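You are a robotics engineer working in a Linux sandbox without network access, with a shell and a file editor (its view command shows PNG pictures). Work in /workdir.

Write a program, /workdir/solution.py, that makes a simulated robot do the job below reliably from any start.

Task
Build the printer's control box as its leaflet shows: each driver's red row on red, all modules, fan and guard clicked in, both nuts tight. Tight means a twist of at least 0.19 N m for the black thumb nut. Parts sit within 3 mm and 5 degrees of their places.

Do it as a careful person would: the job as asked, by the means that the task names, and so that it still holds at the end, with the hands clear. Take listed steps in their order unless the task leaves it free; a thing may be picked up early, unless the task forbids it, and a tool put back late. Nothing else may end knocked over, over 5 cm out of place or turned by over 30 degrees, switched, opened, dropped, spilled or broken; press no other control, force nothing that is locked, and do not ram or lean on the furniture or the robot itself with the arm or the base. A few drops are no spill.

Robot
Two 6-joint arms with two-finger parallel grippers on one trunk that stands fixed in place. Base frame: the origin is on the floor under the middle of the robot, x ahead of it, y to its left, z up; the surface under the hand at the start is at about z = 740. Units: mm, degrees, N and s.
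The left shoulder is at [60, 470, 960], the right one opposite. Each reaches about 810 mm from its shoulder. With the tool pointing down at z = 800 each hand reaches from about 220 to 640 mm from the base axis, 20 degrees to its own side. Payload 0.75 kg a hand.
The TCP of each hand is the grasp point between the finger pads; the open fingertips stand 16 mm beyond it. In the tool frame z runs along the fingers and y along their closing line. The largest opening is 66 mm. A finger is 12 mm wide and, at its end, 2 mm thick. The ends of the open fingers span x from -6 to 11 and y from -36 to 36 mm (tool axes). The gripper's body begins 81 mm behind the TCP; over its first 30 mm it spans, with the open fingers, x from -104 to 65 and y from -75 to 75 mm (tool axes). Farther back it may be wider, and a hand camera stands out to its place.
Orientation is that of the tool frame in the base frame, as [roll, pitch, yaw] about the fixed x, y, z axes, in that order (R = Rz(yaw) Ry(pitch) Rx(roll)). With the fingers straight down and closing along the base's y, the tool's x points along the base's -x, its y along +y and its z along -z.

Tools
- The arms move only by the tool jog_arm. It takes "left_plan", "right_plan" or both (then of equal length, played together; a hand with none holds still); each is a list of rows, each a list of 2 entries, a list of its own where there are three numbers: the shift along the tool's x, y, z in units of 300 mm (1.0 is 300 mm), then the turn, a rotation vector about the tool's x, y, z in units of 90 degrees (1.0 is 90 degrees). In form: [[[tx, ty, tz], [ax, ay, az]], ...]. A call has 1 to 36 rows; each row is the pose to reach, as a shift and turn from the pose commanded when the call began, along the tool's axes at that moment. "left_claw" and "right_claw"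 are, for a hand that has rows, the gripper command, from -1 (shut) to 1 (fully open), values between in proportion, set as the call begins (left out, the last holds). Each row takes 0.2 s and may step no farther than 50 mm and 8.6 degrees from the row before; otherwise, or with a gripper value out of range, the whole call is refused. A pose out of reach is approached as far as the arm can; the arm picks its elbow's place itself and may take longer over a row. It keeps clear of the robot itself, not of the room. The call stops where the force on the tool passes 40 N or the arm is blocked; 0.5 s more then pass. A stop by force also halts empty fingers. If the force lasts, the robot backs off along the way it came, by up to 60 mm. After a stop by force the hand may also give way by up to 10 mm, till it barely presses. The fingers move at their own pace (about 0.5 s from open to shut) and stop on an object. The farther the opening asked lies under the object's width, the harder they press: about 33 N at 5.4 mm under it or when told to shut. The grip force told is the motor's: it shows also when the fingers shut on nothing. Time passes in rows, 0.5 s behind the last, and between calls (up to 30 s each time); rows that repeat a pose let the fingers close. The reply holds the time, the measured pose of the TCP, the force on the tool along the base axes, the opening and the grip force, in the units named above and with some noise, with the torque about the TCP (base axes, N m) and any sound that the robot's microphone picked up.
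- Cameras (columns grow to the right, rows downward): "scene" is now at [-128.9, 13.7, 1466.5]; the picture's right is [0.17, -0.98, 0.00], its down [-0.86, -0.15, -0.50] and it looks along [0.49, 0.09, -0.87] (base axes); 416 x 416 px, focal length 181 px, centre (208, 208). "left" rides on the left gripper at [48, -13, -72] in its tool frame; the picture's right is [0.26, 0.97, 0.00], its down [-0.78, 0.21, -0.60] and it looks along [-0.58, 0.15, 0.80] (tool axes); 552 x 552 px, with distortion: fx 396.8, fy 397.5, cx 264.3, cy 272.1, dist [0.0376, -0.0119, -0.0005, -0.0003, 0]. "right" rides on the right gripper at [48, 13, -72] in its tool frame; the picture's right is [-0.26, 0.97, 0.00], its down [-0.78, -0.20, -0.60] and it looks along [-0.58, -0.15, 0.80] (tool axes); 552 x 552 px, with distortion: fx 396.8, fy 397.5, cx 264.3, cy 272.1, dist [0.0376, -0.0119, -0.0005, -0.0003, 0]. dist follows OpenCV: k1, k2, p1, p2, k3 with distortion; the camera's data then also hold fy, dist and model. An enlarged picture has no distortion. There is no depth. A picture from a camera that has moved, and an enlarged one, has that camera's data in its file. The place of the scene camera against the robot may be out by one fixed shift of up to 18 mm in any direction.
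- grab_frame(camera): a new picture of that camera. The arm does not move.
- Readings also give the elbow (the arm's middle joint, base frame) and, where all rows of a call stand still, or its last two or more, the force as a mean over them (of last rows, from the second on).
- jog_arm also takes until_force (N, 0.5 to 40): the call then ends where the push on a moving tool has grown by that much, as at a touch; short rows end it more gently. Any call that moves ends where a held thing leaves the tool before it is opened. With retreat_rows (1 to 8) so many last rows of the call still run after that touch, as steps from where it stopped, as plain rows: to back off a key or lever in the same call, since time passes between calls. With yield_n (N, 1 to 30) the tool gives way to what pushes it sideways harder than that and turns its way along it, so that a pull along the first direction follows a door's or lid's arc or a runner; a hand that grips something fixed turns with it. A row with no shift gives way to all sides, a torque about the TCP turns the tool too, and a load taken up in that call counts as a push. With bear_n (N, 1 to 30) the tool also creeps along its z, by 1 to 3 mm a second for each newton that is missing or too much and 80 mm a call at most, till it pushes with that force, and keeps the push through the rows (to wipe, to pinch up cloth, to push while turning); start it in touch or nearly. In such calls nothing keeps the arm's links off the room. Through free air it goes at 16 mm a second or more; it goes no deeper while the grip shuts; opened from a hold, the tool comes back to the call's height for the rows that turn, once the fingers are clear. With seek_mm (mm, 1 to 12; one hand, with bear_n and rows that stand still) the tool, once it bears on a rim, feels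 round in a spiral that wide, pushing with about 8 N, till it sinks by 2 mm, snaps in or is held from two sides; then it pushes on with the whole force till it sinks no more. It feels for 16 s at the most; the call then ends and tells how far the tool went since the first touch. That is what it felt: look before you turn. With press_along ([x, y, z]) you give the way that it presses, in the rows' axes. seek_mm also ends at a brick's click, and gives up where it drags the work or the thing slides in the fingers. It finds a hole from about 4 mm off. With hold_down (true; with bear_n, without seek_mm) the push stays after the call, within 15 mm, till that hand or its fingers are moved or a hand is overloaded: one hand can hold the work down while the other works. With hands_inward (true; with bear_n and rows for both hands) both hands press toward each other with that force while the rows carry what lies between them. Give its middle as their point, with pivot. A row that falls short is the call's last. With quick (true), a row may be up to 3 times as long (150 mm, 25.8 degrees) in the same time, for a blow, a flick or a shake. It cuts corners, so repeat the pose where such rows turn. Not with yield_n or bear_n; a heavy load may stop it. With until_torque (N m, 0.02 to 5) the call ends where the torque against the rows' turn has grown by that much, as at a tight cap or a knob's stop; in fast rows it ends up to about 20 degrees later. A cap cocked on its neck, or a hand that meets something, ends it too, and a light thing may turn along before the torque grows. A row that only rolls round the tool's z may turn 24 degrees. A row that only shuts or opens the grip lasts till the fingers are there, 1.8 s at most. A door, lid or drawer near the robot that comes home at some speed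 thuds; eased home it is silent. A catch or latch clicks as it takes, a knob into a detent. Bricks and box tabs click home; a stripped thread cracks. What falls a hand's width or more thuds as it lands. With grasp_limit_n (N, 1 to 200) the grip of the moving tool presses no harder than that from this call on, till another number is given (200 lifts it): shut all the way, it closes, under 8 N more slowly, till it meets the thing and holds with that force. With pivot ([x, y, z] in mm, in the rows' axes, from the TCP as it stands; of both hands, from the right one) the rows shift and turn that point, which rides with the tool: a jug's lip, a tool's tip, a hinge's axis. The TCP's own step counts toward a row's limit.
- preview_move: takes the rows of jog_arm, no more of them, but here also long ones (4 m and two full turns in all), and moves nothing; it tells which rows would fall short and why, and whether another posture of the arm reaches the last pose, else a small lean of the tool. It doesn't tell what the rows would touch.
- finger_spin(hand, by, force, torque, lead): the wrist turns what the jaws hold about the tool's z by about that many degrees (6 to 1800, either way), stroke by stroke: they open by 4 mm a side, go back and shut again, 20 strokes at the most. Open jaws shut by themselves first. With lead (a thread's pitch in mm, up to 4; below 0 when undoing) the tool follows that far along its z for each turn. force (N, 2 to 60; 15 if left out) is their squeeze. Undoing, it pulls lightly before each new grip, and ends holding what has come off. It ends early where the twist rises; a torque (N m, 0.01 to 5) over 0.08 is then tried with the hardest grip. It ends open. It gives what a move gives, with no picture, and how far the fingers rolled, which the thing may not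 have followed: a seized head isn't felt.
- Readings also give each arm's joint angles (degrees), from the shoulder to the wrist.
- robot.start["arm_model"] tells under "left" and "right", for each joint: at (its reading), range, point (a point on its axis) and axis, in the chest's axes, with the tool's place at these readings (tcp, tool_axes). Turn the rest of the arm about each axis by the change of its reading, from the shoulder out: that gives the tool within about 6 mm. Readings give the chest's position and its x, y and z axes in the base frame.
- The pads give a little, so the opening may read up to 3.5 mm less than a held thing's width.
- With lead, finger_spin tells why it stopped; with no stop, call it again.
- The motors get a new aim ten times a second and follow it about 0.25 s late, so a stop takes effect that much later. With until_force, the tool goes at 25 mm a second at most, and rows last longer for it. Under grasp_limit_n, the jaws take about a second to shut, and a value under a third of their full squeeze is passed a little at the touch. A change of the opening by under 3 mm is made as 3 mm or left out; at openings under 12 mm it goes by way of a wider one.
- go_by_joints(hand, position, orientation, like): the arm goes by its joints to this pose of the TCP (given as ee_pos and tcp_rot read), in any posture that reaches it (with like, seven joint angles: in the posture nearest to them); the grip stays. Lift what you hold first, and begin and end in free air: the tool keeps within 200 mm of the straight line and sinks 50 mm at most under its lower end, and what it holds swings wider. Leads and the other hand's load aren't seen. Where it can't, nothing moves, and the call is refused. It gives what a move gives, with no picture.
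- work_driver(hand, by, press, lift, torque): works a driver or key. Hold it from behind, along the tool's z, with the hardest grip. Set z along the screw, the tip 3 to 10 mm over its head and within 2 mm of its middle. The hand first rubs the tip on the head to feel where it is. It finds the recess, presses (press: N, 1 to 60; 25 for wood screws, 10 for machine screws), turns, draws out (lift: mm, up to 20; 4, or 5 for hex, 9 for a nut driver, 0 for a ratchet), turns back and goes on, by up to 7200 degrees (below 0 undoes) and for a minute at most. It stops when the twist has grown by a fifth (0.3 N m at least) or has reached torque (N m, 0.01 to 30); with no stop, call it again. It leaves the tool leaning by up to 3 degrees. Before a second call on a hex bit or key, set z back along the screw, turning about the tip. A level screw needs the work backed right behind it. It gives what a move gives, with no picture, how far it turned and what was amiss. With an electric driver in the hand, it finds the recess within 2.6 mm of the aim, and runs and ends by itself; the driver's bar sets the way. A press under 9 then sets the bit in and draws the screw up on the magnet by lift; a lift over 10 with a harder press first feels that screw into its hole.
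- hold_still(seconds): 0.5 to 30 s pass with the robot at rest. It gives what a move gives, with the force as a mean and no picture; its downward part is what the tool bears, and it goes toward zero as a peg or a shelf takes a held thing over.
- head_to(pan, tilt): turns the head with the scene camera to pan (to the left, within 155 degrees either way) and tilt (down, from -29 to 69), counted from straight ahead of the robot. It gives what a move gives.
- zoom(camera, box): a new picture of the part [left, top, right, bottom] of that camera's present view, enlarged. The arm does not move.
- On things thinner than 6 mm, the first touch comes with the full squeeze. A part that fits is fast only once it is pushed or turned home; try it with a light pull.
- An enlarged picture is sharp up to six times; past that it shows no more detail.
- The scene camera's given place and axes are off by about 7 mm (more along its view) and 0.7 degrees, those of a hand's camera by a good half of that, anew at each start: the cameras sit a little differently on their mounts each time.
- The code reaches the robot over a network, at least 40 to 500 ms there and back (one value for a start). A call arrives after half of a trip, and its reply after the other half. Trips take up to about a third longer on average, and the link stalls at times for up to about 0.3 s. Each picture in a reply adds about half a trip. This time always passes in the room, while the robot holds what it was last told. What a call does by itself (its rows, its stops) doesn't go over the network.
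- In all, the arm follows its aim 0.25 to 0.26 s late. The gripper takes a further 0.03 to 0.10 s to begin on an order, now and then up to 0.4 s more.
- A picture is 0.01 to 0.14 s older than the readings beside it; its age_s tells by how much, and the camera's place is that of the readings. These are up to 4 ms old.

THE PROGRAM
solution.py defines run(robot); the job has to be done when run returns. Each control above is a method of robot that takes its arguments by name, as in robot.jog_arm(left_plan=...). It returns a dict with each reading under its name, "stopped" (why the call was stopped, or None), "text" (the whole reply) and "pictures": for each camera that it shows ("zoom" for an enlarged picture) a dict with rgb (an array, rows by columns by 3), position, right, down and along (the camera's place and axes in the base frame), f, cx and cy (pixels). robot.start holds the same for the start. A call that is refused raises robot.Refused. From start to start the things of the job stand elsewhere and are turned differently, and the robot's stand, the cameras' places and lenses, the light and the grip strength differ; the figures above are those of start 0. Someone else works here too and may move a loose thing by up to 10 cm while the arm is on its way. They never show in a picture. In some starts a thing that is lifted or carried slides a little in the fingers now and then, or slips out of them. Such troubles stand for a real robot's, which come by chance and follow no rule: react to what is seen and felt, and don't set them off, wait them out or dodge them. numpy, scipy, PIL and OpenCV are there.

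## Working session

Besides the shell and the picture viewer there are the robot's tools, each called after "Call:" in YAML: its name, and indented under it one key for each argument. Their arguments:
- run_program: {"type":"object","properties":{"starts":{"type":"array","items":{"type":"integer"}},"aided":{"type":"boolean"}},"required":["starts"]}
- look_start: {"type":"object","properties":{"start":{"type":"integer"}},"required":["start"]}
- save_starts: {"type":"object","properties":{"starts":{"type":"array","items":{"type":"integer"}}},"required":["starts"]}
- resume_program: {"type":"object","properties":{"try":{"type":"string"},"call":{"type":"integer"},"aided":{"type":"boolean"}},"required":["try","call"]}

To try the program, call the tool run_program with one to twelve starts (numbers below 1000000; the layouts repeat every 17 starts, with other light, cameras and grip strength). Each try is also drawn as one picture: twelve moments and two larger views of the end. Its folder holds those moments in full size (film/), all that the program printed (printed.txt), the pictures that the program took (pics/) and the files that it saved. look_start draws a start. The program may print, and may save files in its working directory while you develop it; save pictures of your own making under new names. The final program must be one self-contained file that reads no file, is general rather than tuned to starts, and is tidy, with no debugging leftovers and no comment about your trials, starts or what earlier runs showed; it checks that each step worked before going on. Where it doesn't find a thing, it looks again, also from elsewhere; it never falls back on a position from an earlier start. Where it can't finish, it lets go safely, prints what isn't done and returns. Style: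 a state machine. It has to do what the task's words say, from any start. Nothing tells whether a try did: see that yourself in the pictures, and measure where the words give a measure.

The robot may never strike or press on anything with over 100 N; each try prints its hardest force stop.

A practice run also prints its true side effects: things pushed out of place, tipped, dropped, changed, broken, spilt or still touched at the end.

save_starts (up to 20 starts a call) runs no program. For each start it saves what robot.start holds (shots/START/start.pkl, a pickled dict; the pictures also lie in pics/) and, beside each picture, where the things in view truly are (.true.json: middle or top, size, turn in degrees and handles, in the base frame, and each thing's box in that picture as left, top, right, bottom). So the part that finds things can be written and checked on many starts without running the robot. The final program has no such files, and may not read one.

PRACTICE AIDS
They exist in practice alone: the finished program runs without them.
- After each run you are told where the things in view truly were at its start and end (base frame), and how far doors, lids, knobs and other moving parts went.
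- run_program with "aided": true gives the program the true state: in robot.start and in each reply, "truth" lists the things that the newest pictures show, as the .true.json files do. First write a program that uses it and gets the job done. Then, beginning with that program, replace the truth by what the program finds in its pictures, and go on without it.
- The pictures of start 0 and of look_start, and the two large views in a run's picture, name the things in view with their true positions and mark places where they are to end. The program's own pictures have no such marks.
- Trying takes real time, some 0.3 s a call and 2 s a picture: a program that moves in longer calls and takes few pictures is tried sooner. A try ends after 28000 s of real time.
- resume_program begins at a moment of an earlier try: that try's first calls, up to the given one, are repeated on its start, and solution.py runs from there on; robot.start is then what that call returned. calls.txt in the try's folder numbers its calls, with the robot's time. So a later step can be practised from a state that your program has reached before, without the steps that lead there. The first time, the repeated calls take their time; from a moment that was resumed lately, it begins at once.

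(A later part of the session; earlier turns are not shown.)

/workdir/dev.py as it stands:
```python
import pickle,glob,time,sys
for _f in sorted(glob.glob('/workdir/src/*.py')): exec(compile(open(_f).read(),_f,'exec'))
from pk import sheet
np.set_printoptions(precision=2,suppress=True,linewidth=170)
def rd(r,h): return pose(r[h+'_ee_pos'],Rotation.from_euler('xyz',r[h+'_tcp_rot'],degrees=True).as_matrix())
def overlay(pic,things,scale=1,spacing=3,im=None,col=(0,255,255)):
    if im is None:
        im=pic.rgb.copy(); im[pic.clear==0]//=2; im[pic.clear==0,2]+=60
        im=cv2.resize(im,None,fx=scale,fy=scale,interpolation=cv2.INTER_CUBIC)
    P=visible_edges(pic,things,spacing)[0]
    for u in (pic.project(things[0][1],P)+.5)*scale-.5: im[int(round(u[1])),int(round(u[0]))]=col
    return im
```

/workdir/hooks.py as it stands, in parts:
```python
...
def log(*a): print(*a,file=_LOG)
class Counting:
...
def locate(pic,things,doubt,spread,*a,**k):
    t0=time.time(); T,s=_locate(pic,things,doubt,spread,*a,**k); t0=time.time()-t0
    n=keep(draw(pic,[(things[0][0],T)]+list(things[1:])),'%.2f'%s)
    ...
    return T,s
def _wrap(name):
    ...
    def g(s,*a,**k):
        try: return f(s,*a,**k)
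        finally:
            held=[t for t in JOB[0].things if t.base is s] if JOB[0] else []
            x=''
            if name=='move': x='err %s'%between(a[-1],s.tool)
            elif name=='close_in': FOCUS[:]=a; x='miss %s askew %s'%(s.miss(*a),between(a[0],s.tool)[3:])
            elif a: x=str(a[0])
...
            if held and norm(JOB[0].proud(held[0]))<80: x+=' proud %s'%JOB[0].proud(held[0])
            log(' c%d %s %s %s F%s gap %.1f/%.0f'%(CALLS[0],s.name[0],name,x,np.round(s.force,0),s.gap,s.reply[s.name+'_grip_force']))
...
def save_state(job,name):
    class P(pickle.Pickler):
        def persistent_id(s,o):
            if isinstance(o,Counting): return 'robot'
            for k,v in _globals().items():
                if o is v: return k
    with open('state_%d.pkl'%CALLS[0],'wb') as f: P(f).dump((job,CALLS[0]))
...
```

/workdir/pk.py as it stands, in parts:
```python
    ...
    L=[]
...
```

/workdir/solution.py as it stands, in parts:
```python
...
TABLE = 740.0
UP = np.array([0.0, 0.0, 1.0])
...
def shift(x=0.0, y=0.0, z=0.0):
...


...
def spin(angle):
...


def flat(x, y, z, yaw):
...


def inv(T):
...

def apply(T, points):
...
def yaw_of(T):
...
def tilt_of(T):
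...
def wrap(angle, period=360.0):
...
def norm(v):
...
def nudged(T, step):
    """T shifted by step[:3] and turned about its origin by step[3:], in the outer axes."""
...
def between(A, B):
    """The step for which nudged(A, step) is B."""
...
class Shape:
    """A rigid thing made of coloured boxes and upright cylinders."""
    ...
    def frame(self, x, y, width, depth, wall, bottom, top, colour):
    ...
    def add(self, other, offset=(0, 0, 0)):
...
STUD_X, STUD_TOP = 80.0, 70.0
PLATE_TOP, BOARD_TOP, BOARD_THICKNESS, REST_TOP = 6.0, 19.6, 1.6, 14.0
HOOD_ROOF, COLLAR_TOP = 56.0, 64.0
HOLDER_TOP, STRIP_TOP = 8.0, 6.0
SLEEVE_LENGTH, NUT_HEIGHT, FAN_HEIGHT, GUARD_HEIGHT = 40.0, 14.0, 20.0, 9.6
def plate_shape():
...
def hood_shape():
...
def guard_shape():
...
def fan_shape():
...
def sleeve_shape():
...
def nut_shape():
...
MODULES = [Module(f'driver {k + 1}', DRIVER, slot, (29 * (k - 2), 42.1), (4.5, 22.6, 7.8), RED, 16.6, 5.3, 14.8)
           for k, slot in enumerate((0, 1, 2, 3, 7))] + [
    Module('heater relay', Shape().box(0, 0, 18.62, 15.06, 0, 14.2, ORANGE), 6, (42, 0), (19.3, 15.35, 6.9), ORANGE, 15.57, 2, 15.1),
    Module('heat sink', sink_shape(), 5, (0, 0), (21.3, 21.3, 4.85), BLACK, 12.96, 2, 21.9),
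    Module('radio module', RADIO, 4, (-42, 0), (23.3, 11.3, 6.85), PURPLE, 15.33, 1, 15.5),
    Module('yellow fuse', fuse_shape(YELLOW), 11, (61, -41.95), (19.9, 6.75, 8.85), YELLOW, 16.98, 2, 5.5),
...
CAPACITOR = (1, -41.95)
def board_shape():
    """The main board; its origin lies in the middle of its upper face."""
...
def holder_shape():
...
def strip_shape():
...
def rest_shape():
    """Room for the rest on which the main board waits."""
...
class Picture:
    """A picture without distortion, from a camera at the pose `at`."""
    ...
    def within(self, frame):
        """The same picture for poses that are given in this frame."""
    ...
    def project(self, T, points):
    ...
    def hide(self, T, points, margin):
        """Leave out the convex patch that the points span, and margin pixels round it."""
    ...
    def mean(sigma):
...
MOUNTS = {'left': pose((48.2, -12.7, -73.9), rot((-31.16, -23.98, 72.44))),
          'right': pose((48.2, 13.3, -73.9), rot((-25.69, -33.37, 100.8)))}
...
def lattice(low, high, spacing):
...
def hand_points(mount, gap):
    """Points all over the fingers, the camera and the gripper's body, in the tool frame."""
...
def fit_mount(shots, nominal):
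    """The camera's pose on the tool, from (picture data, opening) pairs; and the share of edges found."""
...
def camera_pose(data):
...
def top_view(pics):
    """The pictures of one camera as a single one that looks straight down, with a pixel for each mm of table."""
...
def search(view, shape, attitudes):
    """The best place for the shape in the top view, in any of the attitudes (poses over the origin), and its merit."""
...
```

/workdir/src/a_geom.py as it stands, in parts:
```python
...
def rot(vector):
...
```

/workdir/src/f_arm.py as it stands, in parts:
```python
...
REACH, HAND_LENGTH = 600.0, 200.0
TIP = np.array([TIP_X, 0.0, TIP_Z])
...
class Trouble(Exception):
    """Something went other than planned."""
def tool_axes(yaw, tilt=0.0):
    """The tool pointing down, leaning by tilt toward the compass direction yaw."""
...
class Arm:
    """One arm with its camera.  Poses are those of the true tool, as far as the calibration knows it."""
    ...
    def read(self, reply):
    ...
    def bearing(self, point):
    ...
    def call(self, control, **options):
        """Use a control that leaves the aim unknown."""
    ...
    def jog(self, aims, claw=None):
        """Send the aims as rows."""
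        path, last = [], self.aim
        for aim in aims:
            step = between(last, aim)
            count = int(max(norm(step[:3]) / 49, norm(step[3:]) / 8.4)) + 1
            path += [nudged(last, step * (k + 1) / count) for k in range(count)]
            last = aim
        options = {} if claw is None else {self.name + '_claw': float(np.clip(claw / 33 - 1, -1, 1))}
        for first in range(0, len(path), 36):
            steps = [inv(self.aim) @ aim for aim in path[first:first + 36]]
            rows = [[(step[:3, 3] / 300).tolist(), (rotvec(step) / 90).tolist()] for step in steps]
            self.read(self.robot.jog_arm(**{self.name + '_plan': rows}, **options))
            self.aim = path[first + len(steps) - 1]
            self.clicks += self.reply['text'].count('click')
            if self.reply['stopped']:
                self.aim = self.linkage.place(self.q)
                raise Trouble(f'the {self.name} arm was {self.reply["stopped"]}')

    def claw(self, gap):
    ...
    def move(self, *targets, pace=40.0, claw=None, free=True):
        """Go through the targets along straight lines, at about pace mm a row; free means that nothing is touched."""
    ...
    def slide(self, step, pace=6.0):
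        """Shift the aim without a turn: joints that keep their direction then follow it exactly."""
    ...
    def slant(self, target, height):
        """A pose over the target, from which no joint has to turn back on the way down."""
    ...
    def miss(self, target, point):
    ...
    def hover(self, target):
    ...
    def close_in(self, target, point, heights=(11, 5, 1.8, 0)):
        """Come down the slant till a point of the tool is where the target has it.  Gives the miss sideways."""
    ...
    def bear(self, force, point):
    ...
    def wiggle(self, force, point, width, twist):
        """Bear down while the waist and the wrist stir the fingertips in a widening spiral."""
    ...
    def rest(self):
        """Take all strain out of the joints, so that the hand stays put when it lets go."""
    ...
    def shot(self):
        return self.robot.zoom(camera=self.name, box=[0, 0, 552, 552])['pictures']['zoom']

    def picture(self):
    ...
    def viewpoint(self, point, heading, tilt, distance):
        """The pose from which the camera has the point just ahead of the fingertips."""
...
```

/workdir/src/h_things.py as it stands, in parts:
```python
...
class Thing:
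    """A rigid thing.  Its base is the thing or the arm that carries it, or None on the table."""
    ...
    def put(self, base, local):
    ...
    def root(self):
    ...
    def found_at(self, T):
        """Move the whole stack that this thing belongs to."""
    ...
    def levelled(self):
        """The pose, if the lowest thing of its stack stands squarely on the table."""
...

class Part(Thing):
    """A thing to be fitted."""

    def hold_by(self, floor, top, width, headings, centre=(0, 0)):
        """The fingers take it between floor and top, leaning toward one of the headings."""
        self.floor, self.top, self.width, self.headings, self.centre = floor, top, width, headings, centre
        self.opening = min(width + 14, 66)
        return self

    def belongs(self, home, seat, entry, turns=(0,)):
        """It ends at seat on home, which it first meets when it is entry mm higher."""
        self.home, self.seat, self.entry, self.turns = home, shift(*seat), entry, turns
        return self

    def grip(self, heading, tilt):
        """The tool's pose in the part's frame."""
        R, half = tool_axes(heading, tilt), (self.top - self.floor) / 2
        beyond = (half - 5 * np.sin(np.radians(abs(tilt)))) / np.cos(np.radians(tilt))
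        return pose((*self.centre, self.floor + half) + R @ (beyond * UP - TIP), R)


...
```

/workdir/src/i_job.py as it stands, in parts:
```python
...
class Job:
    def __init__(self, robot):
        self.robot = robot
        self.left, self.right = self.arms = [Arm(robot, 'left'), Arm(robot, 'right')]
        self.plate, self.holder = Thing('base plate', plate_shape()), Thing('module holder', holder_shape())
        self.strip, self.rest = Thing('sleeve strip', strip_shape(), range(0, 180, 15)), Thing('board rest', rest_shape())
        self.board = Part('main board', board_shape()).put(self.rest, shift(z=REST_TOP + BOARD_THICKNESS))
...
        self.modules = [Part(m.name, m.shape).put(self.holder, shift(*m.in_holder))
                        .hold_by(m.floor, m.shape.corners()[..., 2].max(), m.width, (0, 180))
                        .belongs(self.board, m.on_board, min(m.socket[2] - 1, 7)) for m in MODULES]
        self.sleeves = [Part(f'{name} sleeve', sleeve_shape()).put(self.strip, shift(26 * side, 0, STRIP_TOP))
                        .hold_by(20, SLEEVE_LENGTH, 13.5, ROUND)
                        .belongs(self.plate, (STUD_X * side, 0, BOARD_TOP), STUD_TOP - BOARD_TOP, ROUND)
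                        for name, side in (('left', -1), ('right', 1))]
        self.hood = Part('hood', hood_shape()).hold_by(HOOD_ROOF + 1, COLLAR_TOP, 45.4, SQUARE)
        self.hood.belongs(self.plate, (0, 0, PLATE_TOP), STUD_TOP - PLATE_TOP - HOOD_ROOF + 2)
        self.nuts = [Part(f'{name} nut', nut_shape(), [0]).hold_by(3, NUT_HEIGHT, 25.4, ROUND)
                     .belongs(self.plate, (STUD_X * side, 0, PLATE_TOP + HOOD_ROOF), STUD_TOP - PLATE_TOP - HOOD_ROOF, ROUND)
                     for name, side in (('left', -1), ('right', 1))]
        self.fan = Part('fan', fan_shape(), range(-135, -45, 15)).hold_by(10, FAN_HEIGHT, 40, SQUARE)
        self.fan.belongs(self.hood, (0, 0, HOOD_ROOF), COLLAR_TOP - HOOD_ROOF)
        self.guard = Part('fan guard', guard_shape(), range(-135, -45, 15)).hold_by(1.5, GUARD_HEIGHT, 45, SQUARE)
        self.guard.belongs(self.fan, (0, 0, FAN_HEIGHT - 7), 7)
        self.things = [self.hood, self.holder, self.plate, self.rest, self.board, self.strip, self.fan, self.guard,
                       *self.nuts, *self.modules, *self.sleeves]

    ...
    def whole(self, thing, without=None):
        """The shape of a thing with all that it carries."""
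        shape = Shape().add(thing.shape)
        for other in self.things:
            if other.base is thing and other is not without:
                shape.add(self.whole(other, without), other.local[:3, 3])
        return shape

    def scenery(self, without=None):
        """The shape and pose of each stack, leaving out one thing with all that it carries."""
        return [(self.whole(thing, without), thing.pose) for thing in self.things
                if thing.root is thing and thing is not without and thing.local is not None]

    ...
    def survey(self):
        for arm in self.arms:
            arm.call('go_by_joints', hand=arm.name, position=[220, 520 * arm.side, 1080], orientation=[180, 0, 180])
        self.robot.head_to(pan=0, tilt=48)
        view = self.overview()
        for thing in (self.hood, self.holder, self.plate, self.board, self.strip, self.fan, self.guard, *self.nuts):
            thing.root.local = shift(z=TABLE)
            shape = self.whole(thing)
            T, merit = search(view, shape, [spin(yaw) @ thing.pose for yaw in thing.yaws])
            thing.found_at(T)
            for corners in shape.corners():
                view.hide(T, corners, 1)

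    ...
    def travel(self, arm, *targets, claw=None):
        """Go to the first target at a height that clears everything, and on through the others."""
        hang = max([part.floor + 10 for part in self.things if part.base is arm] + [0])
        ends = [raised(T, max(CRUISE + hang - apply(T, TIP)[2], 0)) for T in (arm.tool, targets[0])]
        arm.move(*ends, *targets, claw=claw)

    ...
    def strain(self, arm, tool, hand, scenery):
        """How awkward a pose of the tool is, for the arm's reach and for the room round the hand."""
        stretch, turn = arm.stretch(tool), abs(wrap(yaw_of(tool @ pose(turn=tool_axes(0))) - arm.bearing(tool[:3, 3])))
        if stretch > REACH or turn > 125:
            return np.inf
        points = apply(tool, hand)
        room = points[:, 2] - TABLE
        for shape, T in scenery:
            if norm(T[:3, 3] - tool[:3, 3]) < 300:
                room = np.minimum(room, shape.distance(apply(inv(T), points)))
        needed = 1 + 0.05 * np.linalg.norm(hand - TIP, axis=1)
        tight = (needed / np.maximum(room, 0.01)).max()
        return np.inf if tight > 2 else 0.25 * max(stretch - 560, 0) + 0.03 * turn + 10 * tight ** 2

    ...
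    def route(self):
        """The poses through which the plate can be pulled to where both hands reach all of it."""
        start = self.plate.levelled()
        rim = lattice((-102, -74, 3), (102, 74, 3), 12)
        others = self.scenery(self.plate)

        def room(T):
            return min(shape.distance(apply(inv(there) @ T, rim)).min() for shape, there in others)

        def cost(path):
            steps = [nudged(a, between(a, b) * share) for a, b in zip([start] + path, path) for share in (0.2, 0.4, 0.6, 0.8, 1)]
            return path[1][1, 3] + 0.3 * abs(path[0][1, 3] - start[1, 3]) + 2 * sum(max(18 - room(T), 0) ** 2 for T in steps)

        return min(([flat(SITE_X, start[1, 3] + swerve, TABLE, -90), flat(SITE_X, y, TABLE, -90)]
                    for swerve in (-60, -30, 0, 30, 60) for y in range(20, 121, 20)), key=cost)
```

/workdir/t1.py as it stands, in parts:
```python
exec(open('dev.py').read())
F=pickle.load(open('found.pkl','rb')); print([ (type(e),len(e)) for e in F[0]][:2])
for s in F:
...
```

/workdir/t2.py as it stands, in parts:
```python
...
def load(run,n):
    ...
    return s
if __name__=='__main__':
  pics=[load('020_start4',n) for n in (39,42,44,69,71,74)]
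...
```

View /workdir/pics/m.png

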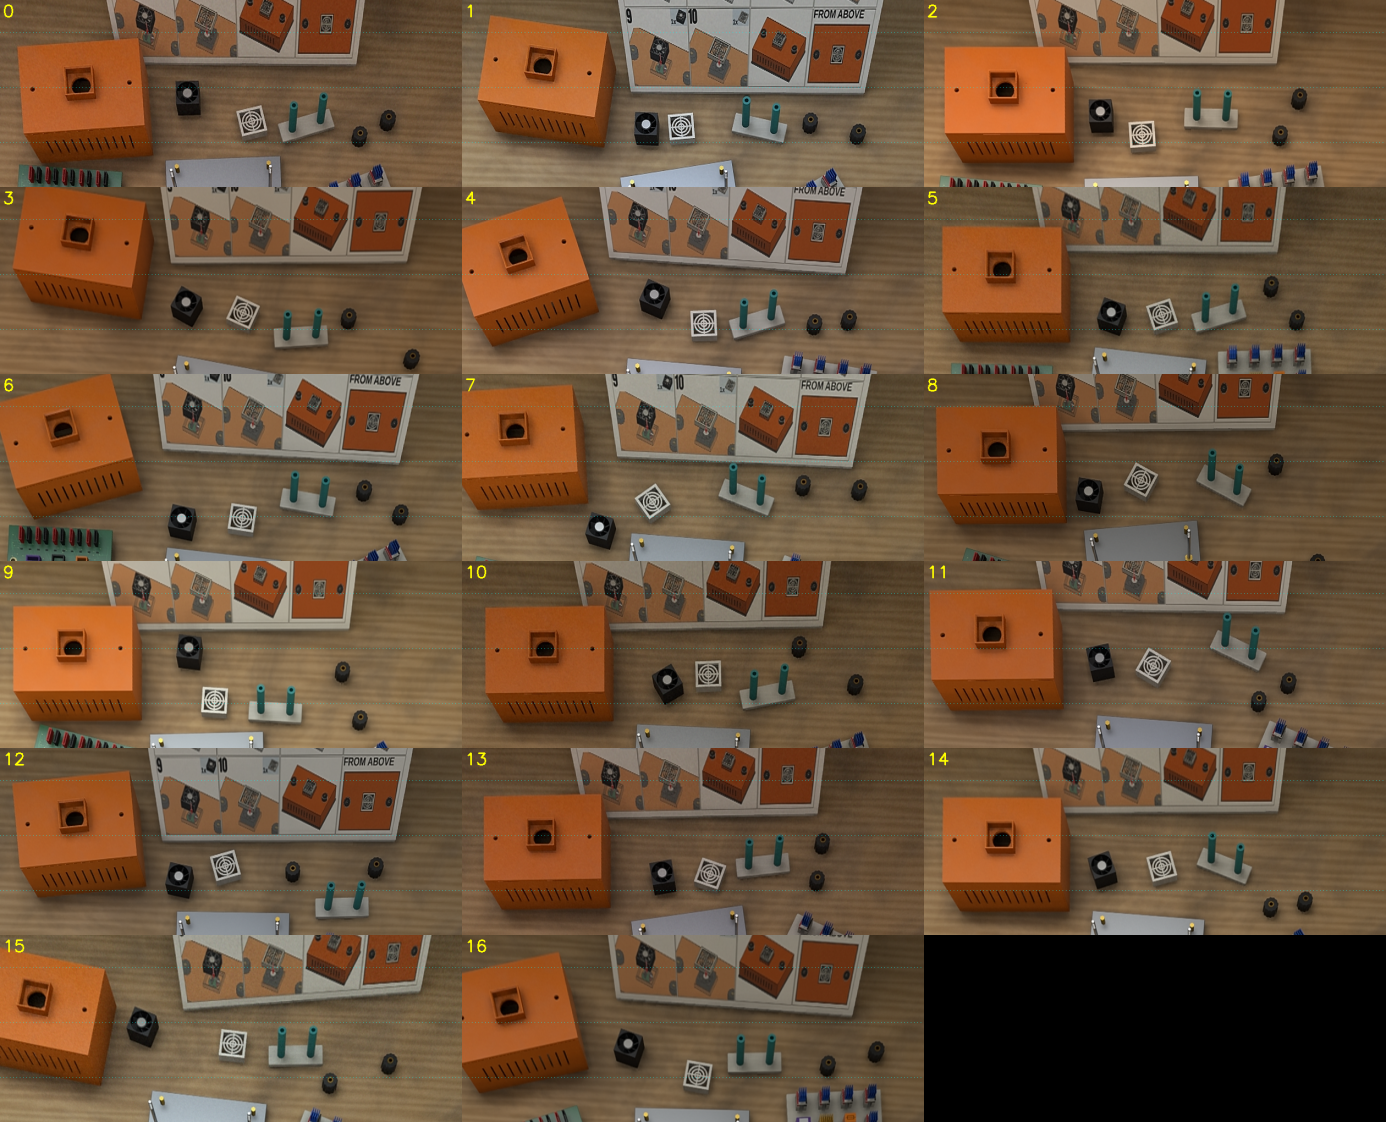

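```bash
cd /workdir
cp src/i_job.py old_i_job.py && python - <<'E'
s=open('src/h_things.py').read()
a=s.index('class Part(Thing)')
s=s[:a]+'''class Place:
    """A seat on a thing.  A part first meets it when entry mm higher, and fits it with any of the turns."""

    def __init__(self, home, seat, entry=0.0, turns=(0,)):
        self.home, self.seat, self.entry, self.turns = home, shift(*seat), entry, turns

    @property
    def pose(self):
        return self.home.pose @ self.seat


class Part(Thing):
    """A thing to be fitted."""

    def hold_by(self, floor, top, width, headings, centre=(0, 0)):
        """The fingers take it between floor and top, leaning toward one of the headings."""
        self.floor, self.top, self.width, self.headings, self.centre = floor, top, width, headings, centre
        self.opening = min(width + 14, 66)
        return self

    def belongs(self, *place):
        self.place, self.fitted = Place(*place), False
        return self

    def grip(self, heading, tilt):
        """The tool's pose in the part's frame."""
        R, half = tool_axes(heading, tilt), (self.top - self.floor) / 2
        beyond = (half - 5 * np.sin(np.radians(abs(tilt)))) / np.cos(np.radians(tilt))
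        return pose((*self.centre, self.floor + half) + R @ (beyond * UP - TIP), R)


def raised(T, height):
    return shift(z=height) @ T
'''
open('src/h_things.py','w').write(s)
E
cat > src/i_bench.py <<'E'


# ---------------------------------------------------------------- the bench: what is where, and how to get there

CRUISE, SITE_X = TABLE + 110.0, 290.0
SQUARE, ROUND = range(0, 360, 90), range(0, 360, 15)
SEEN = 0.4


class Bench:

    def __init__(self, robot):
        self.robot = robot
        self.left, self.right = self.arms = [Arm(robot, 'left'), Arm(robot, 'right')]
        self.plate, self.holder = Thing('base plate', plate_shape()), Thing('module holder', holder_shape())
        self.strip, self.rest = Thing('sleeve strip', strip_shape(), range(0, 180, 15)), Thing('board rest', rest_shape())
        self.board = Part('main board', board_shape()).put(self.rest, shift(z=REST_TOP + BOARD_THICKNESS))
        self.board.hold_by(3, 22, 15.9, (0, 180), CAPACITOR).belongs(self.plate, (0, 0, BOARD_TOP), STUD_TOP - BOARD_TOP + BOARD_THICKNESS)
        self.modules = [Part(m.name, m.shape).put(self.holder, shift(*m.in_holder))
                        .hold_by(m.floor, m.shape.corners()[..., 2].max(), m.width, (0, 180))
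                        .belongs(self.board, m.on_board, min(m.socket[2] - 1, 7)) for m in MODULES]
        self.sleeves = [Part(f'{name} sleeve', sleeve_shape()).put(self.strip, shift(26 * side, 0, STRIP_TOP))
                        .hold_by(20, SLEEVE_LENGTH, 13.5, ROUND)
                        .belongs(self.board, (STUD_X * side, 0, 0), STUD_TOP - BOARD_TOP, ROUND)
                        for name, side in (('left', -1), ('right', 1))]
        self.hood = Part('hood', hood_shape()).hold_by(HOOD_ROOF + 1, COLLAR_TOP, 45.4, SQUARE)
        self.hood.belongs(self.plate, (0, 0, PLATE_TOP), STUD_TOP - PLATE_TOP - HOOD_ROOF + 2.4)
        self.nuts = [Part(f'{name} nut', nut_shape(), [0]).hold_by(3, NUT_HEIGHT, 25.4, ROUND)
                     .belongs(self.hood, (STUD_X * side, 0, HOOD_ROOF), STUD_TOP - PLATE_TOP - HOOD_ROOF, ROUND)
                     for name, side in (('left', -1), ('right', 1))]
        self.fan = Part('fan', fan_shape(), range(-135, -45, 15)).hold_by(10, FAN_HEIGHT, 40, SQUARE)
        self.fan.belongs(self.hood, (0, 0, HOOD_ROOF), COLLAR_TOP - HOOD_ROOF, SQUARE)
        self.guard = Part('fan guard', guard_shape(), range(-135, -45, 15)).hold_by(1.5, GUARD_HEIGHT, 45, SQUARE)
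        self.guard.belongs(self.fan, (0, 0, FAN_HEIGHT - 7), 7, SQUARE)
        self.parts = [self.board, *self.modules, *self.sleeves, self.hood, *self.nuts, self.fan, self.guard]
        self.things = [self.holder, self.plate, self.rest, self.strip, *self.parts]
        self.drift = np.eye(4)

    # ---- what is where

    def whole(self, thing, without=None):
        """The shape of a thing with all that it carries."""
        shape = Shape().add(thing.shape)
        for other in self.things:
            if other.base is thing and other is not without:
                shape.add(self.whole(other, without), other.local[:3, 3])
        return shape

    def scenery(self, without=None):
        """The shape and pose of each stack, leaving out one thing with all that it carries."""
        return [(self.whole(thing, without), thing.pose) for thing in self.things
                if thing.root is thing and thing is not without and thing.local is not None]

    def look(self, pic, thing, doubt):
        """Measure a thing that lies within doubt mm of where it is thought to be.  Tells whether it was seen."""
        spread = (doubt, doubt, 1.5, 0.5, 0.5, max(1, doubt / 4))
        T, share = locate(pic, [(self.whole(thing), thing.levelled())] + self.scenery(thing), doubt, spread)
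        if share > SEEN:
            thing.found_at(T)
        return share > SEEN

    def look_in_hand(self, pic, part):
        """Measure how the part lies in the fingers.  Tells whether it was seen."""
        tool = part.base.tool
        others = [(shape, inv(tool) @ T) for shape, T in self.scenery(part)]
        T, share = locate(pic.within(tool), [(part.shape, part.local)] + others, 2, (1.5, 0.5, 0.8, 0.7, 2, 1))
        if share > SEEN:
            part.local = T
        return share > SEEN

    def overview(self):
        data = self.robot.grab_frame(camera='scene')['pictures']['scene']
        whole = Picture(data, camera_pose(data))
        pics = []
        for x in (370, 640):
            for y in (370, 150, -50, -250):
                (u, v), = whole.project(np.eye(4), [(x, y, TABLE + 15)])
                half = 0.2 * whole.f
                box = [int(u - half), int(v - half), int(u + half), int(v + half)]
                data = self.robot.zoom(camera='scene', box=box)['pictures']['zoom']
                pics.append(Picture(data, self.drift @ camera_pose(data)))
        return top_view(pics)

    def survey(self, things):
        """Find these things on the table with the head camera."""
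        view = self.overview()
        for thing in things:
            thing.root.local = None
        for thing in things:
            for shape, T in self.scenery():
                for corners in shape.corners():
                    view.hide(T, corners, 1)
            thing.root.local = shift(z=TABLE)
            T, merit = search(view, self.whole(thing), [spin(yaw) @ thing.pose for yaw in thing.yaws])
            thing.found_at(T)

    def calibrate(self):
        """Learn how the cameras sit on the hands, and where the hands truly are for their readings."""
        sightings = []
        rough = {thing: thing.pose for thing in (self.board, self.holder, self.plate)}
        for arm, own in ((self.left, self.board), (self.right, self.holder)):
            shots = []
            for gap in (43, 23, 66):
                arm.claw(gap)
                shots.append((arm.shot(), arm.gap))
            arm.mount, share = fit_mount(shots, MOUNTS[arm.name])
            views = ((own, 0, 0, 300), (own, -50, 0, 260), (own, 50, 10, 260), (own, 0, 30, 240), (own, -25, -10, 210),
                     (own, 70, 0, 220), (own, -70, 15, 280), (own, 25, 20, 200),
                     (self.plate, 0, 25, 300), (self.plate, 35, 10, 260), (self.plate, -35, 15, 240))
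            for k, (thing, turn, tilt, distance) in enumerate(views):
                point = thing.pose[:3, 3]
                arm.move(arm.viewpoint(point, arm.bearing(point) + turn, tilt, distance))
                doubt = 45 if sum(s[0] is arm for s in sightings) < 3 or k == 8 else 10
                T, share = locate(arm.picture(), [(self.whole(thing), thing.pose)], doubt, (30, 30, 30, 4, 4, 4))
                if share > 0.35:
                    sightings.append((arm, arm.q, thing, inv(arm.tool) @ T))
                if k in (0, 2, 7, 10):
                    for seen, T in calibrate(self.arms, sightings).items():
                        seen.found_at(T)
            self.park(arm)
        self.drift = shift(*np.mean([thing.pose[:2, 3] - T[:2, 3] for thing, T in rough.items()], axis=0))
        for thing in (self.hood, self.strip, self.fan, self.guard, *self.nuts):
            thing.found_at(self.drift @ thing.pose)

    # ---- moving about

    def travel(self, arm, *targets, claw=None):
        """Go to the first target at a height that clears everything, and on through the others."""
        hang = max([part.floor + 10 for part in self.parts if part.base is arm] + [0])
        ends = [raised(T, max(CRUISE + hang - apply(T, TIP)[2], 0)) for T in (arm.tool, targets[0])]
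        arm.move(*ends, *targets, claw=claw)

    def park(self, arm):
        home = pose((220, 520 * arm.side, 1080), tool_axes(0))
        if norm(arm.miss(home, TIP)) > 60:
            self.travel(arm, home)

    def strain(self, arm, tool, hand, scenery):
        """How awkward a pose of the tool is, for the arm's reach and for the room round the hand."""
        stretch, turn = arm.stretch(tool), abs(wrap(yaw_of(tool @ pose(turn=tool_axes(0))) - arm.bearing(tool[:3, 3])))
        if stretch > REACH or turn > 125:
            return np.inf
        points = apply(tool, hand)
        room = points[:, 2] - TABLE
        for shape, T in scenery:
            if norm(T[:3, 3] - tool[:3, 3]) < 300:
                room = np.minimum(room, shape.distance(apply(inv(T), points)))
        needed = 1 + 0.05 * np.linalg.norm(hand - TIP, axis=1)
        tight = (needed / np.maximum(room, 0.01)).max()
        return np.inf if tight > 2 else 0.25 * max(stretch - 560, 0) + 0.03 * turn + 10 * tight ** 2

    def plan(self, part, place, steepest=54):
        """The best arm, grip and turn with which to take the part and set it down at the place; or None."""
        best = (np.inf, None)
        scenery = self.scenery(part)
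        for arm in self.arms:
            hand = hand_points(arm.mount, part.opening)
            for tilt in range(0, steepest + 1, 3):
                if 0.3 * tilt > best[0]:
                    break
                there = {}
                for heading in part.headings:
                    grip = part.grip(heading, tilt)
                    here = self.strain(arm, part.pose @ grip, hand, scenery) + 0.3 * tilt
                    for turn in place.turns if here < best[0] else ():
                        key = (heading + turn) % 360
                        if key not in there:
                            there[key] = self.strain(arm, place.pose @ spin(turn) @ grip, hand, scenery)
                        if here + there[key] < best[0]:
                            best = (here + there[key], (arm, grip, turn))
        return best[1]

    def route(self):
        """The poses through which the plate can be pulled to where both hands reach all of it."""
        start = self.plate.levelled()
        rim = lattice((-102, -74, 3), (102, 74, 3), 12)
        others = self.scenery(self.plate)

        def room(T):
            return min(shape.distance(apply(inv(there) @ T, rim)).min() for shape, there in others)

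        def cost(path):
            steps = [nudged(a, between(a, b) * share) for a, b in zip([start] + path, path) for share in (0.2, 0.4, 0.6, 0.8, 1)]
            return path[1][1, 3] + 0.3 * abs(path[0][1, 3] - start[1, 3]) + 2 * sum(max(18 - room(T), 0) ** 2 for T in steps)

        return min(([flat(SITE_X, start[1, 3] + swerve, TABLE, -90), flat(SITE_X, y, TABLE, -90)]
                    for swerve in (-60, -30, 0, 30, 60) for y in range(20, 121, 20)), key=cost)
E
rm src/i_job.py
cat > src/j_job.py <<'E'


# ---------------------------------------------------------------- the job: each state returns the next one

class Job(Bench):

    def begin(self):
        for arm in self.arms:
            arm.call('go_by_joints', hand=arm.name, position=[220, 520 * arm.side, 1080], orientation=[180, 0, 180])
        self.robot.head_to(pan=0, tilt=48)
        self.survey([self.hood, self.holder, self.plate, self.board, self.strip, self.fan, self.guard, *self.nuts])
        self.calibrate()
        return self.choose

    def choose(self):
        """Take up the leaflet's next part, and settle how to handle it."""
        part = self.part = next((part for part in self.parts if not part.fitted), None)
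        if part is None:
            return self.finish
        self.place = part.place
        way = self.plan(part, self.place, 0 if part in self.nuts else 54)
        if way is None:
            self.place = Place(self.hood, (48, -42, HOOD_ROOF), 0, part.place.turns)
            way = self.plan(part, self.place)
        if way is None:
            raise Trouble(f'the {part.name} is out of reach')
        self.arm, self.grip, self.turn = way
        self.misses = 0
        self.park(self.right if self.arm is self.left else self.left)
        return self.preview if part in (self.board, self.hood) else self.approach

    def preview(self):
        """Measure the seat of a big part now, since the part will hide it."""
        arm, home = self.arm, self.board if self.board.fitted else self.plate
        self.travel(arm, raised(self.place.pose @ self.grip, 100), claw=66)
        if not self.look(arm.picture(), home, 10):
            raise Trouble(f'the {home.name} is not where it was')
        return self.approach

    def approach(self):
        """Bring the open fingers over the part."""
        arm, part = self.arm, self.part
        sight = part if part.base in (None, self.rest) else part.base
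        depth = part.top - part.floor
        self.travel(arm, arm.slant(raised(part.pose @ self.grip, depth), 70), claw=part.opening)
        if not self.look(arm.picture(), sight, 15):
            raise Trouble(f'the {sight.name} is not where it was')
        arm.hover(raised(part.pose @ self.grip, depth - 8))
        if not self.look(arm.picture(), sight, 3):
            raise Trouble(f'the {sight.name} is not where it was')
        return self.grasp

    def grasp(self):
        arm, part = self.arm, self.part
        target, depth = part.pose @ self.grip, part.top - part.floor
        for height, side in ((depth + 3, 9), (depth / 2, 4), (0, 0)):
            arm.slide(arm.miss(raised(arm.slant(target, side), height - side), TIP))
        arm.claw(0)
        if abs(arm.gap + 1 - part.width) > 3:
            raise Trouble(f'the fingers did not close on the {part.name}')
        held = inv(arm.tool) @ part.pose
        part.put(arm, shift(y=-apply(held, (*part.centre, part.floor))[1]) @ held)
        arm.move(raised(arm.tool, 25), pace=8)
        if not self.look_in_hand(arm.picture(), part):
            raise Trouble(f'the {part.name} is not in the fingers')
        return self.carry

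    def target(self):
        """The tool's pose that has the held part just over where it first meets its seat."""
        return raised(self.place.pose @ spin(self.turn), self.place.entry + 0.7) @ inv(self.part.local)

    def proud(self):
        """How far the part is from its seat, in the seat's axes."""
        return (inv(self.place.pose) @ self.part.pose)[:3, 3]

    def check(self, doubt):
        """Measure the held part, and its seat unless the part hides that."""
        pic = self.arm.picture()
        if not self.look_in_hand(pic, self.part):
            raise Trouble(f'the {self.part.name} is not in the fingers')
        if doubt and self.part not in (self.board, self.hood) and not self.look(pic, self.place.home, doubt):
            raise Trouble(f'the {self.place.home.name} is not where it was')

    def carry(self):
        self.travel(self.arm, self.arm.slant(self.target(), 70))
        self.check(10)
        return self.offer

    def offer(self):
        """Line the part up over its seat."""
        arm = self.arm
        arm.hover(self.target())
        self.check(2)
        point = apply(self.part.local, (0, 0, -self.place.entry * (self.part in self.modules)))
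        if arm.close_in(self.target(), point) > 1.0 + 0.2 * self.misses and self.place.entry:
            return self.back_off
        return self.enter if self.place.entry else self.lower

    def back_off(self):
        self.misses += 1
        if self.misses > 6:
            raise Trouble(f'the {self.part.name} does not go in')
        self.arm.rest()
        self.arm.move(raised(self.arm.tool, max(self.place.entry - self.proud()[2], 0) + 18), pace=8)
        return self.offer

    def enter(self):
        """Stir the part lightly till it drops into or over its seat."""
        self.arm.wiggle(4, TIP, 1.1, 0.4)
        self.check(0)
        return self.lower if self.proud()[2] < max(self.place.entry - 2.5, 3) else self.back_off

    def lower(self):
        arm, part = self.arm, self.part
        if part in self.nuts and self.place is part.place:
            return self.screw
        while self.proud()[2] > 2.5:
            before = self.proud()[2]
            arm.slide(-min(before - 0.5, 14) * UP, 4)
            if before - self.proud()[2] < 0.5 and arm.force[2] > 9:
                return self.back_off
        if self.place is part.place and part in (*self.modules, self.fan, self.guard):
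            return self.press
        if part is self.board:
            return self.pull
        arm.slide(-2.5 * UP)
        return self.release

    def press(self):
        """Bear down till the part snaps home."""
        arm = self.arm
        arm.clicks = 0
        while not arm.clicks:
            if arm.force[2] > 30:
                return self.back_off
            arm.bear(5, self.part.local[:3, 3])
        return self.release

    def pull(self):
        """Pull the plate, by the board on its studs, to where both hands reach all of it."""
        arm = self.arm
        self.plate.found_at(self.board.pose @ inv(self.place.seat))
        link = inv(self.plate.pose) @ arm.tool
        arm.move(*[raised(T, self.plate.pose[2, 3] - TABLE) @ link for T in self.route()], pace=10, free=False)
        self.check(0)
        self.plate.found_at(self.board.pose @ inv(self.place.seat))
        return self.release

    def screw(self):
        arm = self.arm
        for _ in range(4):
            arm.call('finger_spin', hand=arm.name, by=1440, force=15, torque=0.3, lead=1.0)
        return self.release

    def release(self):
        """Let go, and see that the part sits where it should."""
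        arm, part, place = self.arm, self.part, self.place
        arm.rest()
        arm.claw(part.opening)
        part.put(place.home, place.seat)
        arm.move(raised(arm.tool, 45), pace=12)
        pic = arm.picture()
        self.look(pic, part if part in (self.board, self.hood) else place.home, 8)
        T, share = locate(pic, [(part.shape, part.pose)] + self.scenery(part), 2, (0.5, 0.5, 3, 1, 1, 1))
        part.fitted = place is part.place
        return self.choose

    def finish(self):
        for arm in self.arms:
            self.park(arm)
E
python - <<'E'
s=open('/workdir/src/f_arm.py').read()
s=s.replace("self.clicks += self.reply['text'].count('click')","self.clicks += self.reply['text'].count('snap') + self.reply['text'].count('click')")
open('/workdir/src/f_arm.py','w').write(s)
s=open('/workdir/hooks.py').read()
s=s.replace("""            if held and norm(JOB[0].proud(held[0]))<80: x+=' proud %s'%JOB[0].proud(held[0])""","""            if held and norm(JOB[0].proud())<80: x+=' proud %s'%JOB[0].proud()""")
s=s.replace("""            if name in('wiggle','slide','bear','rest','claw') and FOCUS and norm(s.miss(*FOCUS)[:2])<9: x+=' off %s'%(-s.miss(*FOCUS))\n""","")
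s=s.replace("pickle.Pickler):\n        def persistent_id(s,o):","pickle.Pickler):\n        def persistent_id(s,o):")
s+='''
def drive(job,state,until=None):
    while state:
        n=state.__name__
        if n in('choose','offer','approach'): job._next=n; save_state(job,n)
        log('--',n,getattr(getattr(job,'part',None),'name',''), 'tilt %.0f'%(180-tilt_of(job.grip)) if n=='approach' else '')
        if until and until(job,n): return
        state=state()
'''
open('/workdir/hooks.py','w').write(s)
E
cat > x9.py <<'E'
def run(robot):
    job=JOB[0]=Job(Counting(robot)); drive(job,job.begin)
E
cat src/*.py hooks.py x9.py > solution.py; python -c "import solution"
```

```text
(no output)
```

Call:
run_program:
  starts: [4]

```text
start 4: the program crashed; ended at 216 s after 108 calls; force stops 0; side effects: cb board is still touched; picture: runs/033_start4/film.png
truly, at the start (base frame, mm): steel base plate middle [455.0, 71.0, 775.0], turned -95.0 degrees; main board middle [421.0, 303.0, 766.0], turned -89.0 degrees; vented hood middle [665.0, 334.0, 772.0], turned -72.0 degrees; motor driver middle [518.0, -133.0, 761.0], turned -100.0 degrees; motor driver middle [512.0, -172.0, 761.0], turned -100.0 degrees; motor driver middle [505.0, -212.0, 761.0], turned -100.0 degrees; motor driver middle [498.0, -251.0, 761.0], turned -100.0 degrees; motor driver middle [453.0, -243.0, 761.0], turned -100.0 degrees; radio module middle [473.0, -125.0, 757.0], turned -100.0 degrees; heat sink middle [466.0, -164.0, 758.0], turned -100.0 degrees; heater relay middle [459.0, -204.0, 759.0], turned -100.0 degrees; terminal block middle [428.0, -117.0, 759.0], turned -100.0 degrees; terminal block middle [421.0, -156.0, 759.0], turned -100.0 degrees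; red blade fuse middle [414.0, -196.0, 760.0], turned -100.0 degrees; yellow blade fuse middle [407.0, -235.0, 760.0], turned -100.0 degrees; cooling fan middle [639.0, 115.0, 750.0], turned -114.0 degrees
truly, at the end (base frame, mm): steel base plate middle [302.0, 42.0, 775.0], turned -87.0 degrees; main board middle [301.0, 42.0, 770.0], turned -87.0 degrees; vented hood middle [665.0, 334.0, 772.0], turned -72.0 degrees; terminal block middle [428.0, -117.0, 759.0], turned -100.0 degrees; terminal block middle [421.0, -156.0, 759.0], turned -100.0 degrees; cooling fan middle [639.0, 115.0, 750.0], turned -114.0 degrees; fan guard middle [597.0, 30.0, 745.0], turned -88.0 degrees; module holder middle [463.0, -184.0, 748.0], turned -100.0 degrees; board rest middle [421.0, 303.0, 747.0], turned -89.0 degrees; peg strip middle [604.0, -65.0, 750.0], turned -73.0 degrees; poppy pane middle [434.0, -430.0, 792.0], turned -90.0 degrees; poppy pane middle [470.0, -430.0, 792.0], turned -90.0 degrees; poppy pane middle [506.0, -430.0, 792.0], turned -90.0 degrees; lantern base middle [485.0, -590.0, 760.0], turned -90.0 degrees; panel rack middle [485.0, -430.0, 750.0], turned -90.0 degrees; poppy pane middle [537.0, -430.0, 792.0], turned -90.0 degrees
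Traceback (most recent call last):
  File "solution.py", line 1510, in run
    job=JOB[0]=Job(Counting(robot)); drive(job,job.begin)
                                     ~~~~~^^^^^^^^^^^^^^^
  File "solution.py", line 1508, in drive
    state=state()
  File "solution.py", line 1406, in pull
    self.check(0)
    ~~~~~~~~~~^^^
  File "solution.py", line 1341, in check
    raise Trouble(f'the {self.part.name} is not in the fingers')
<run_path>.Trouble: the main board is not in the fingers
```

```bash
cd /workdir; ./L | sed -n '/-- choose/,$p' | grep -E "^--|wiggle|heard|stopped|bear" | grep -vE "^-- (grasp|carry|enter|lower|choose|release|press)" | cut -c1-120 | tail -120
```

```text
-- preview main board 
-- approach main board tilt 0
-- offer main board 
 c91 l wiggle 4 proud [-0.78 -0.94 48.68] F[-9 11 0] gap 15.0/33
-- back_off main board 
-- offer main board 
 c101 l wiggle 4 proud [-0.21 -0.48 48.1] F[-2 2 -1] gap 15.0/33
-- pull main board 
```

```bash
cd /workdir && ./L | sed -n '/-- offer/,$p' | cut -c1-150 | tail -42
```

```text
-- offer main board 
 c85 l move err [0.46 -0.86 -1.16 0.24 0.27 -0.24] proud [0.37 10.26 73.33] F[3 -4 4] gap 15.0/33
 v27 c86 look_in_hand doubt 2 share 0.53 moved [-0.01 0 0 0 0 0] 0.4s
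 c87 l slide [-5.22 1.1 -9.64] proud [-1.56 3.22 58.62] F[6 -6 2] gap 15.0/34
 c88 l slide [-1.03 -1.33 -0.92] proud [-0.17 2.23 58.3] F[1 1 1] gap 15.0/33
 c89 l slide [-1.34 0.02 -3.81] proud [1.12 1.25 56.22] F[2 -1 3] gap 15.0/33
 c90 l slide [-1.06 1.24 -3.52] proud [0.44 0.47 52.9] F[8 -8 5] gap 15.0/33
 c90 l close_in miss [-0.34 0.51 -0.2] askew [0.41 0.35 -0.31] proud [0.44 0.47 52.9] F[8 -8 5] gap 15.0/33
-- enter main board 
 c91 l wiggle 4 proud [-0.78 -0.94 48.68] F[-9 11 0] gap 15.0/33
 v28 c92 look_in_hand doubt 2 share 0.53 moved [0.16 0.11 -1.01 -0.88 0.92 -0.04] 0.4s
-- back_off main board 
 c93 l rest proud [-0.29 -0.34 49.37] F[7 -8 -1] gap 15.0/33
 c94 l move err [-0.74 1.92 -5 0.22 -0.04 0.08] proud [-2.29 -1.2 65.04] F[2 -1 -9] gap 15.0/33
== state offer at call 94
-- offer main board 
 c95 l move err [0.34 -0.53 -0.4 0.11 0.02 0.04] proud [-0.21 10.18 74.27] F[4 -3 3] gap 15.0/33
 v29 c96 look_in_hand doubt 2 share 0.53 moved [0.02 -0.01 0.06 0.02 -0.02 -0.03] 0.4s
 c97 l slide [-5.18 0.53 -10.53] proud [-0.61 4.86 61.71] F[4 -3 3] gap 15.0/34
 c98 l slide [-2.58 -0.22 -4.02] proud [-0.49 1.19 55.97] F[5 -4 2] gap 15.0/33
 c99 l slide [-0.33 -0.38 -1.47] proud [0.02 0.74 55.67] F[3 -2 2] gap 15.0/33
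 c100 l slide [-0.65 0.11 -2.97] proud [0.02 0.57 53.79] F[4 -3 2] gap 15.0/34
 c100 l close_in miss [-0.48 0.1 -1.09] askew [0.26 0.12 0] proud [0.02 0.57 53.79] F[4 -3 2] gap 15.0/34
-- enter main board 
 c101 l wiggle 4 proud [-0.21 -0.48 48.1] F[-2 2 -1] gap 15.0/33
 v30 c102 look_in_hand doubt 2 share 0.54 moved [-0.02 -0.01 0.12 0.13 -0.44 0.02] 0.4s
-- lower main board 
 c103 l slide [-0 -0 -14] proud [0.23 0.12 38.47] F[2 -0 5] gap 15.0/33
 c104 l slide [-0 -0 -14] proud [0.46 -0.22 24.25] F[1 -2 4] gap 15.0/33
 c105 l slide [-0 -0 -14] proud [0.21 -0.32 10.13] F[3 -2 3] gap 15.0/33
 c106 l slide [-0 -0 -9.63] proud [0.43 -0.74 1.8] F[3 -2 4] gap 15.0/33
-- pull main board 
 c107 l move err [11.86 9.4 -1.14 1.47 -0.53 1.75] F[-2 24 6] gap 6.2/34
 v31 c108 look_in_hand doubt 2 share 0.11 moved [0.07 -0.35 -0.32 -0.15 0.27 -0.85] 0.4s
```

```bash
cd /workdir && python - <<'E'
s=open('src/i_bench.py').read()
a=s.index('    def route(self)')
s=s[:a]+'''    def site(self):
        """Where the plate can be pulled to, nearly straight forward, so that both hands reach all of it."""
        start = self.plate.levelled()
        rim = lattice((-102, -74, 3), (102, 74, 3), 12)
        others = self.scenery(self.plate)

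        def end(swerve):
            way = start[:3, :3] @ rot((0, 0, swerve)) @ (0, -1, 0)
            return shift(*way * (SITE_X - start[0, 3]) / way[0]) @ start

        def cost(swerve):
            steps = [nudged(start, between(start, end(swerve)) * share) @ spin(0.4 * swerve * share) for share in (0.2, 0.4, 0.6, 0.8, 1)]
            rooms = [min(shape.distance(apply(inv(there) @ T, rim)).min() for shape, there in others) for T in steps]
            return max(steps[-1][1, 3], 20) + 0.06 * swerve ** 2 + 2 * sum(max(18 - room, 0) ** 2 for room in rooms)

        return end(min(range(-24, 25, 3), key=cost))
'''
open('src/i_bench.py','w').write(s)
E
cat > t5.py <<'E'
from dev import *
class R: pass
F=pickle.load(open('found.pkl','rb'))
def mk(s):
    r=R(); r.start=pickle.load(open('shots/0/start.pkl','rb')); j=Job(r)
    for th,(n,T) in zip((j.hood,j.board,j.plate,j.holder,j.strip,j.fan,j.guard,*j.nuts),F[s]):
        th.root.local=np.eye(4); T=shift(-5,-5)@T
        if th in(j.fan,j.guard): T=T@spin(wrap(yaw_of(T)+90,90)-90-yaw_of(T))
        th.found_at(T)
    return j
if __name__=='__main__':
  for s in map(int,sys.argv[1:]):
    j=mk(s); out=''; t0=time.time()
    for p in j.parts:
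        pl=p.place; w=j.plan(p,pl,0 if p in j.nuts else 54)
        if w is None:
            pl=Place(j.hood,(48,-42,HOOD_ROOF),0,p.place.turns); w=j.plan(p,pl); out+=' *'
        else: out+=' '
        out+='%s%.0f'%(w[0].name[0],180-tilt_of(w[1])) if w else 'XX'
        p.put(p.place.home,p.place.seat)
        if p is j.board:
            a=j.plate.pose; T=j.site(); d=apply(inv(a),T[:3,3]); sw=np.degrees(np.arctan2(d[0],-d[1]))
            j.plate.local=T@spin(.4*sw); out+=' (y%.0f sw%.0f yaw%.0f)'%(T[1,3],sw,yaw_of(j.plate.pose))
    print(s,out,'%.0fs'%(time.time()-t0),flush=True)
E
(python t5.py 0 1 2 3 4 5 6 7 8 > /tmp/a.txt &  python t5.py 9 10 11 12 13 14 15 16 > /tmp/b.txt; wait); cat /tmp/a.txt /tmp/b.txt
```

```text
0  l0 (y28 sw9 yaw-84) r21 r12 r6 r0 r0 r0 r0 r9 r0 r0 r9 r0 r33 r42 l12 *r15 *r18 l42 *XX 5s
1  l0 (y37 sw3 yaw-80) r24 r15 r9 r0 r0 r0 r0 r12 r0 r0 r9 r0 r33 r48 l21 *r9 *r24 l27 l42 4s
2  l0 (y20 sw18 yaw-81) r18 r12 r3 r0 r0 r0 r0 r6 r0 r0 r6 r0 r42 r51 l12 *r30 *r18 l33 l42 4s
3  l0 (y42 sw18 yaw-93) r21 r15 r6 r0 r0 r0 r3 r12 r0 r0 r15 r6 r24 r33 l30 *r3 *r21 l30 l48 4s
4  l0 (y27 sw21 yaw-86) r21 r12 r3 r0 r0 r0 r0 r9 r0 r0 r9 r0 r33 r39 l21 *r18 r0 l36 l42 4s
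5  l0 (y53 sw12 yaw-92) r27 r18 r9 r3 r0 r0 r6 r15 r0 r0 r18 r9 r36 r42 l15 *r36 *r15 l24 l48 4s
6  l0 (y27 sw24 yaw-87) r21 r12 r3 r0 r0 r0 r0 r9 r0 r0 r9 r0 r30 r42 l27 *r6 *r24 l15 l42 4s
7  l0 (y54 sw9 yaw-91) r27 r18 r9 r3 r0 r0 r6 r15 r0 r0 r18 r9 r39 r51 l24 *r18 *r33 l0 l30 4s
8  l3 (y55 sw0 yaw-85) r30 r21 r12 r6 r0 r0 r6 r18 r0 r0 r15 r9 r39 r51 l18 *r42 r0 l24 l45 3s
9  l0 (y26 sw21 yaw-80) r21 r12 r6 r0 r0 r0 r0 r9 r0 r0 r6 r0 r30 r42 l12 *r6 *r33 l42 l36 6s
10  l0 (y17 sw15 yaw-87) r18 r9 r0 r0 r0 r0 r0 r6 r0 r0 r6 r0 r30 r36 l12 *r15 *r45 l39 *XX 4s
11  l3 (y20 sw15 yaw-88) r18 r9 r3 r0 r0 r0 r0 r6 r0 r0 r9 r0 r48 r51 l18 *r21 *r21 l42 l48 4s
12  l3 (y36 sw6 yaw-89) r21 r15 r6 r0 r0 r0 r0 r12 r0 r0 r12 r3 r21 r15 l21 *r21 *r42 l21 l48 3s
13  l3 (y20 sw3 yaw-81) r18 r12 r3 r0 r0 r0 r0 r6 r0 r0 r6 r0 r39 r48 l12 *r36 *r18 l42 l48 5s
14  l0 (y48 sw12 yaw-90) r24 r18 r9 r0 r0 r0 r3 r15 r0 r0 r15 r6 r36 r51 l9 *r3 r0 l36 l48 4s
15  l0 (y82 sw12 yaw-92) r33 r24 r18 r9 r0 r0 r12 r24 r0 r0 r27 r15 r39 r51 l18 *r12 *r18 l30 l48 4s
16  l0 (y17 sw15 yaw-85) r18 r9 r3 r0 r0 r0 r0 r6 r0 r0 r6 r0 r36 r48 l15 *r18 *r15 l27 l42 3s
```

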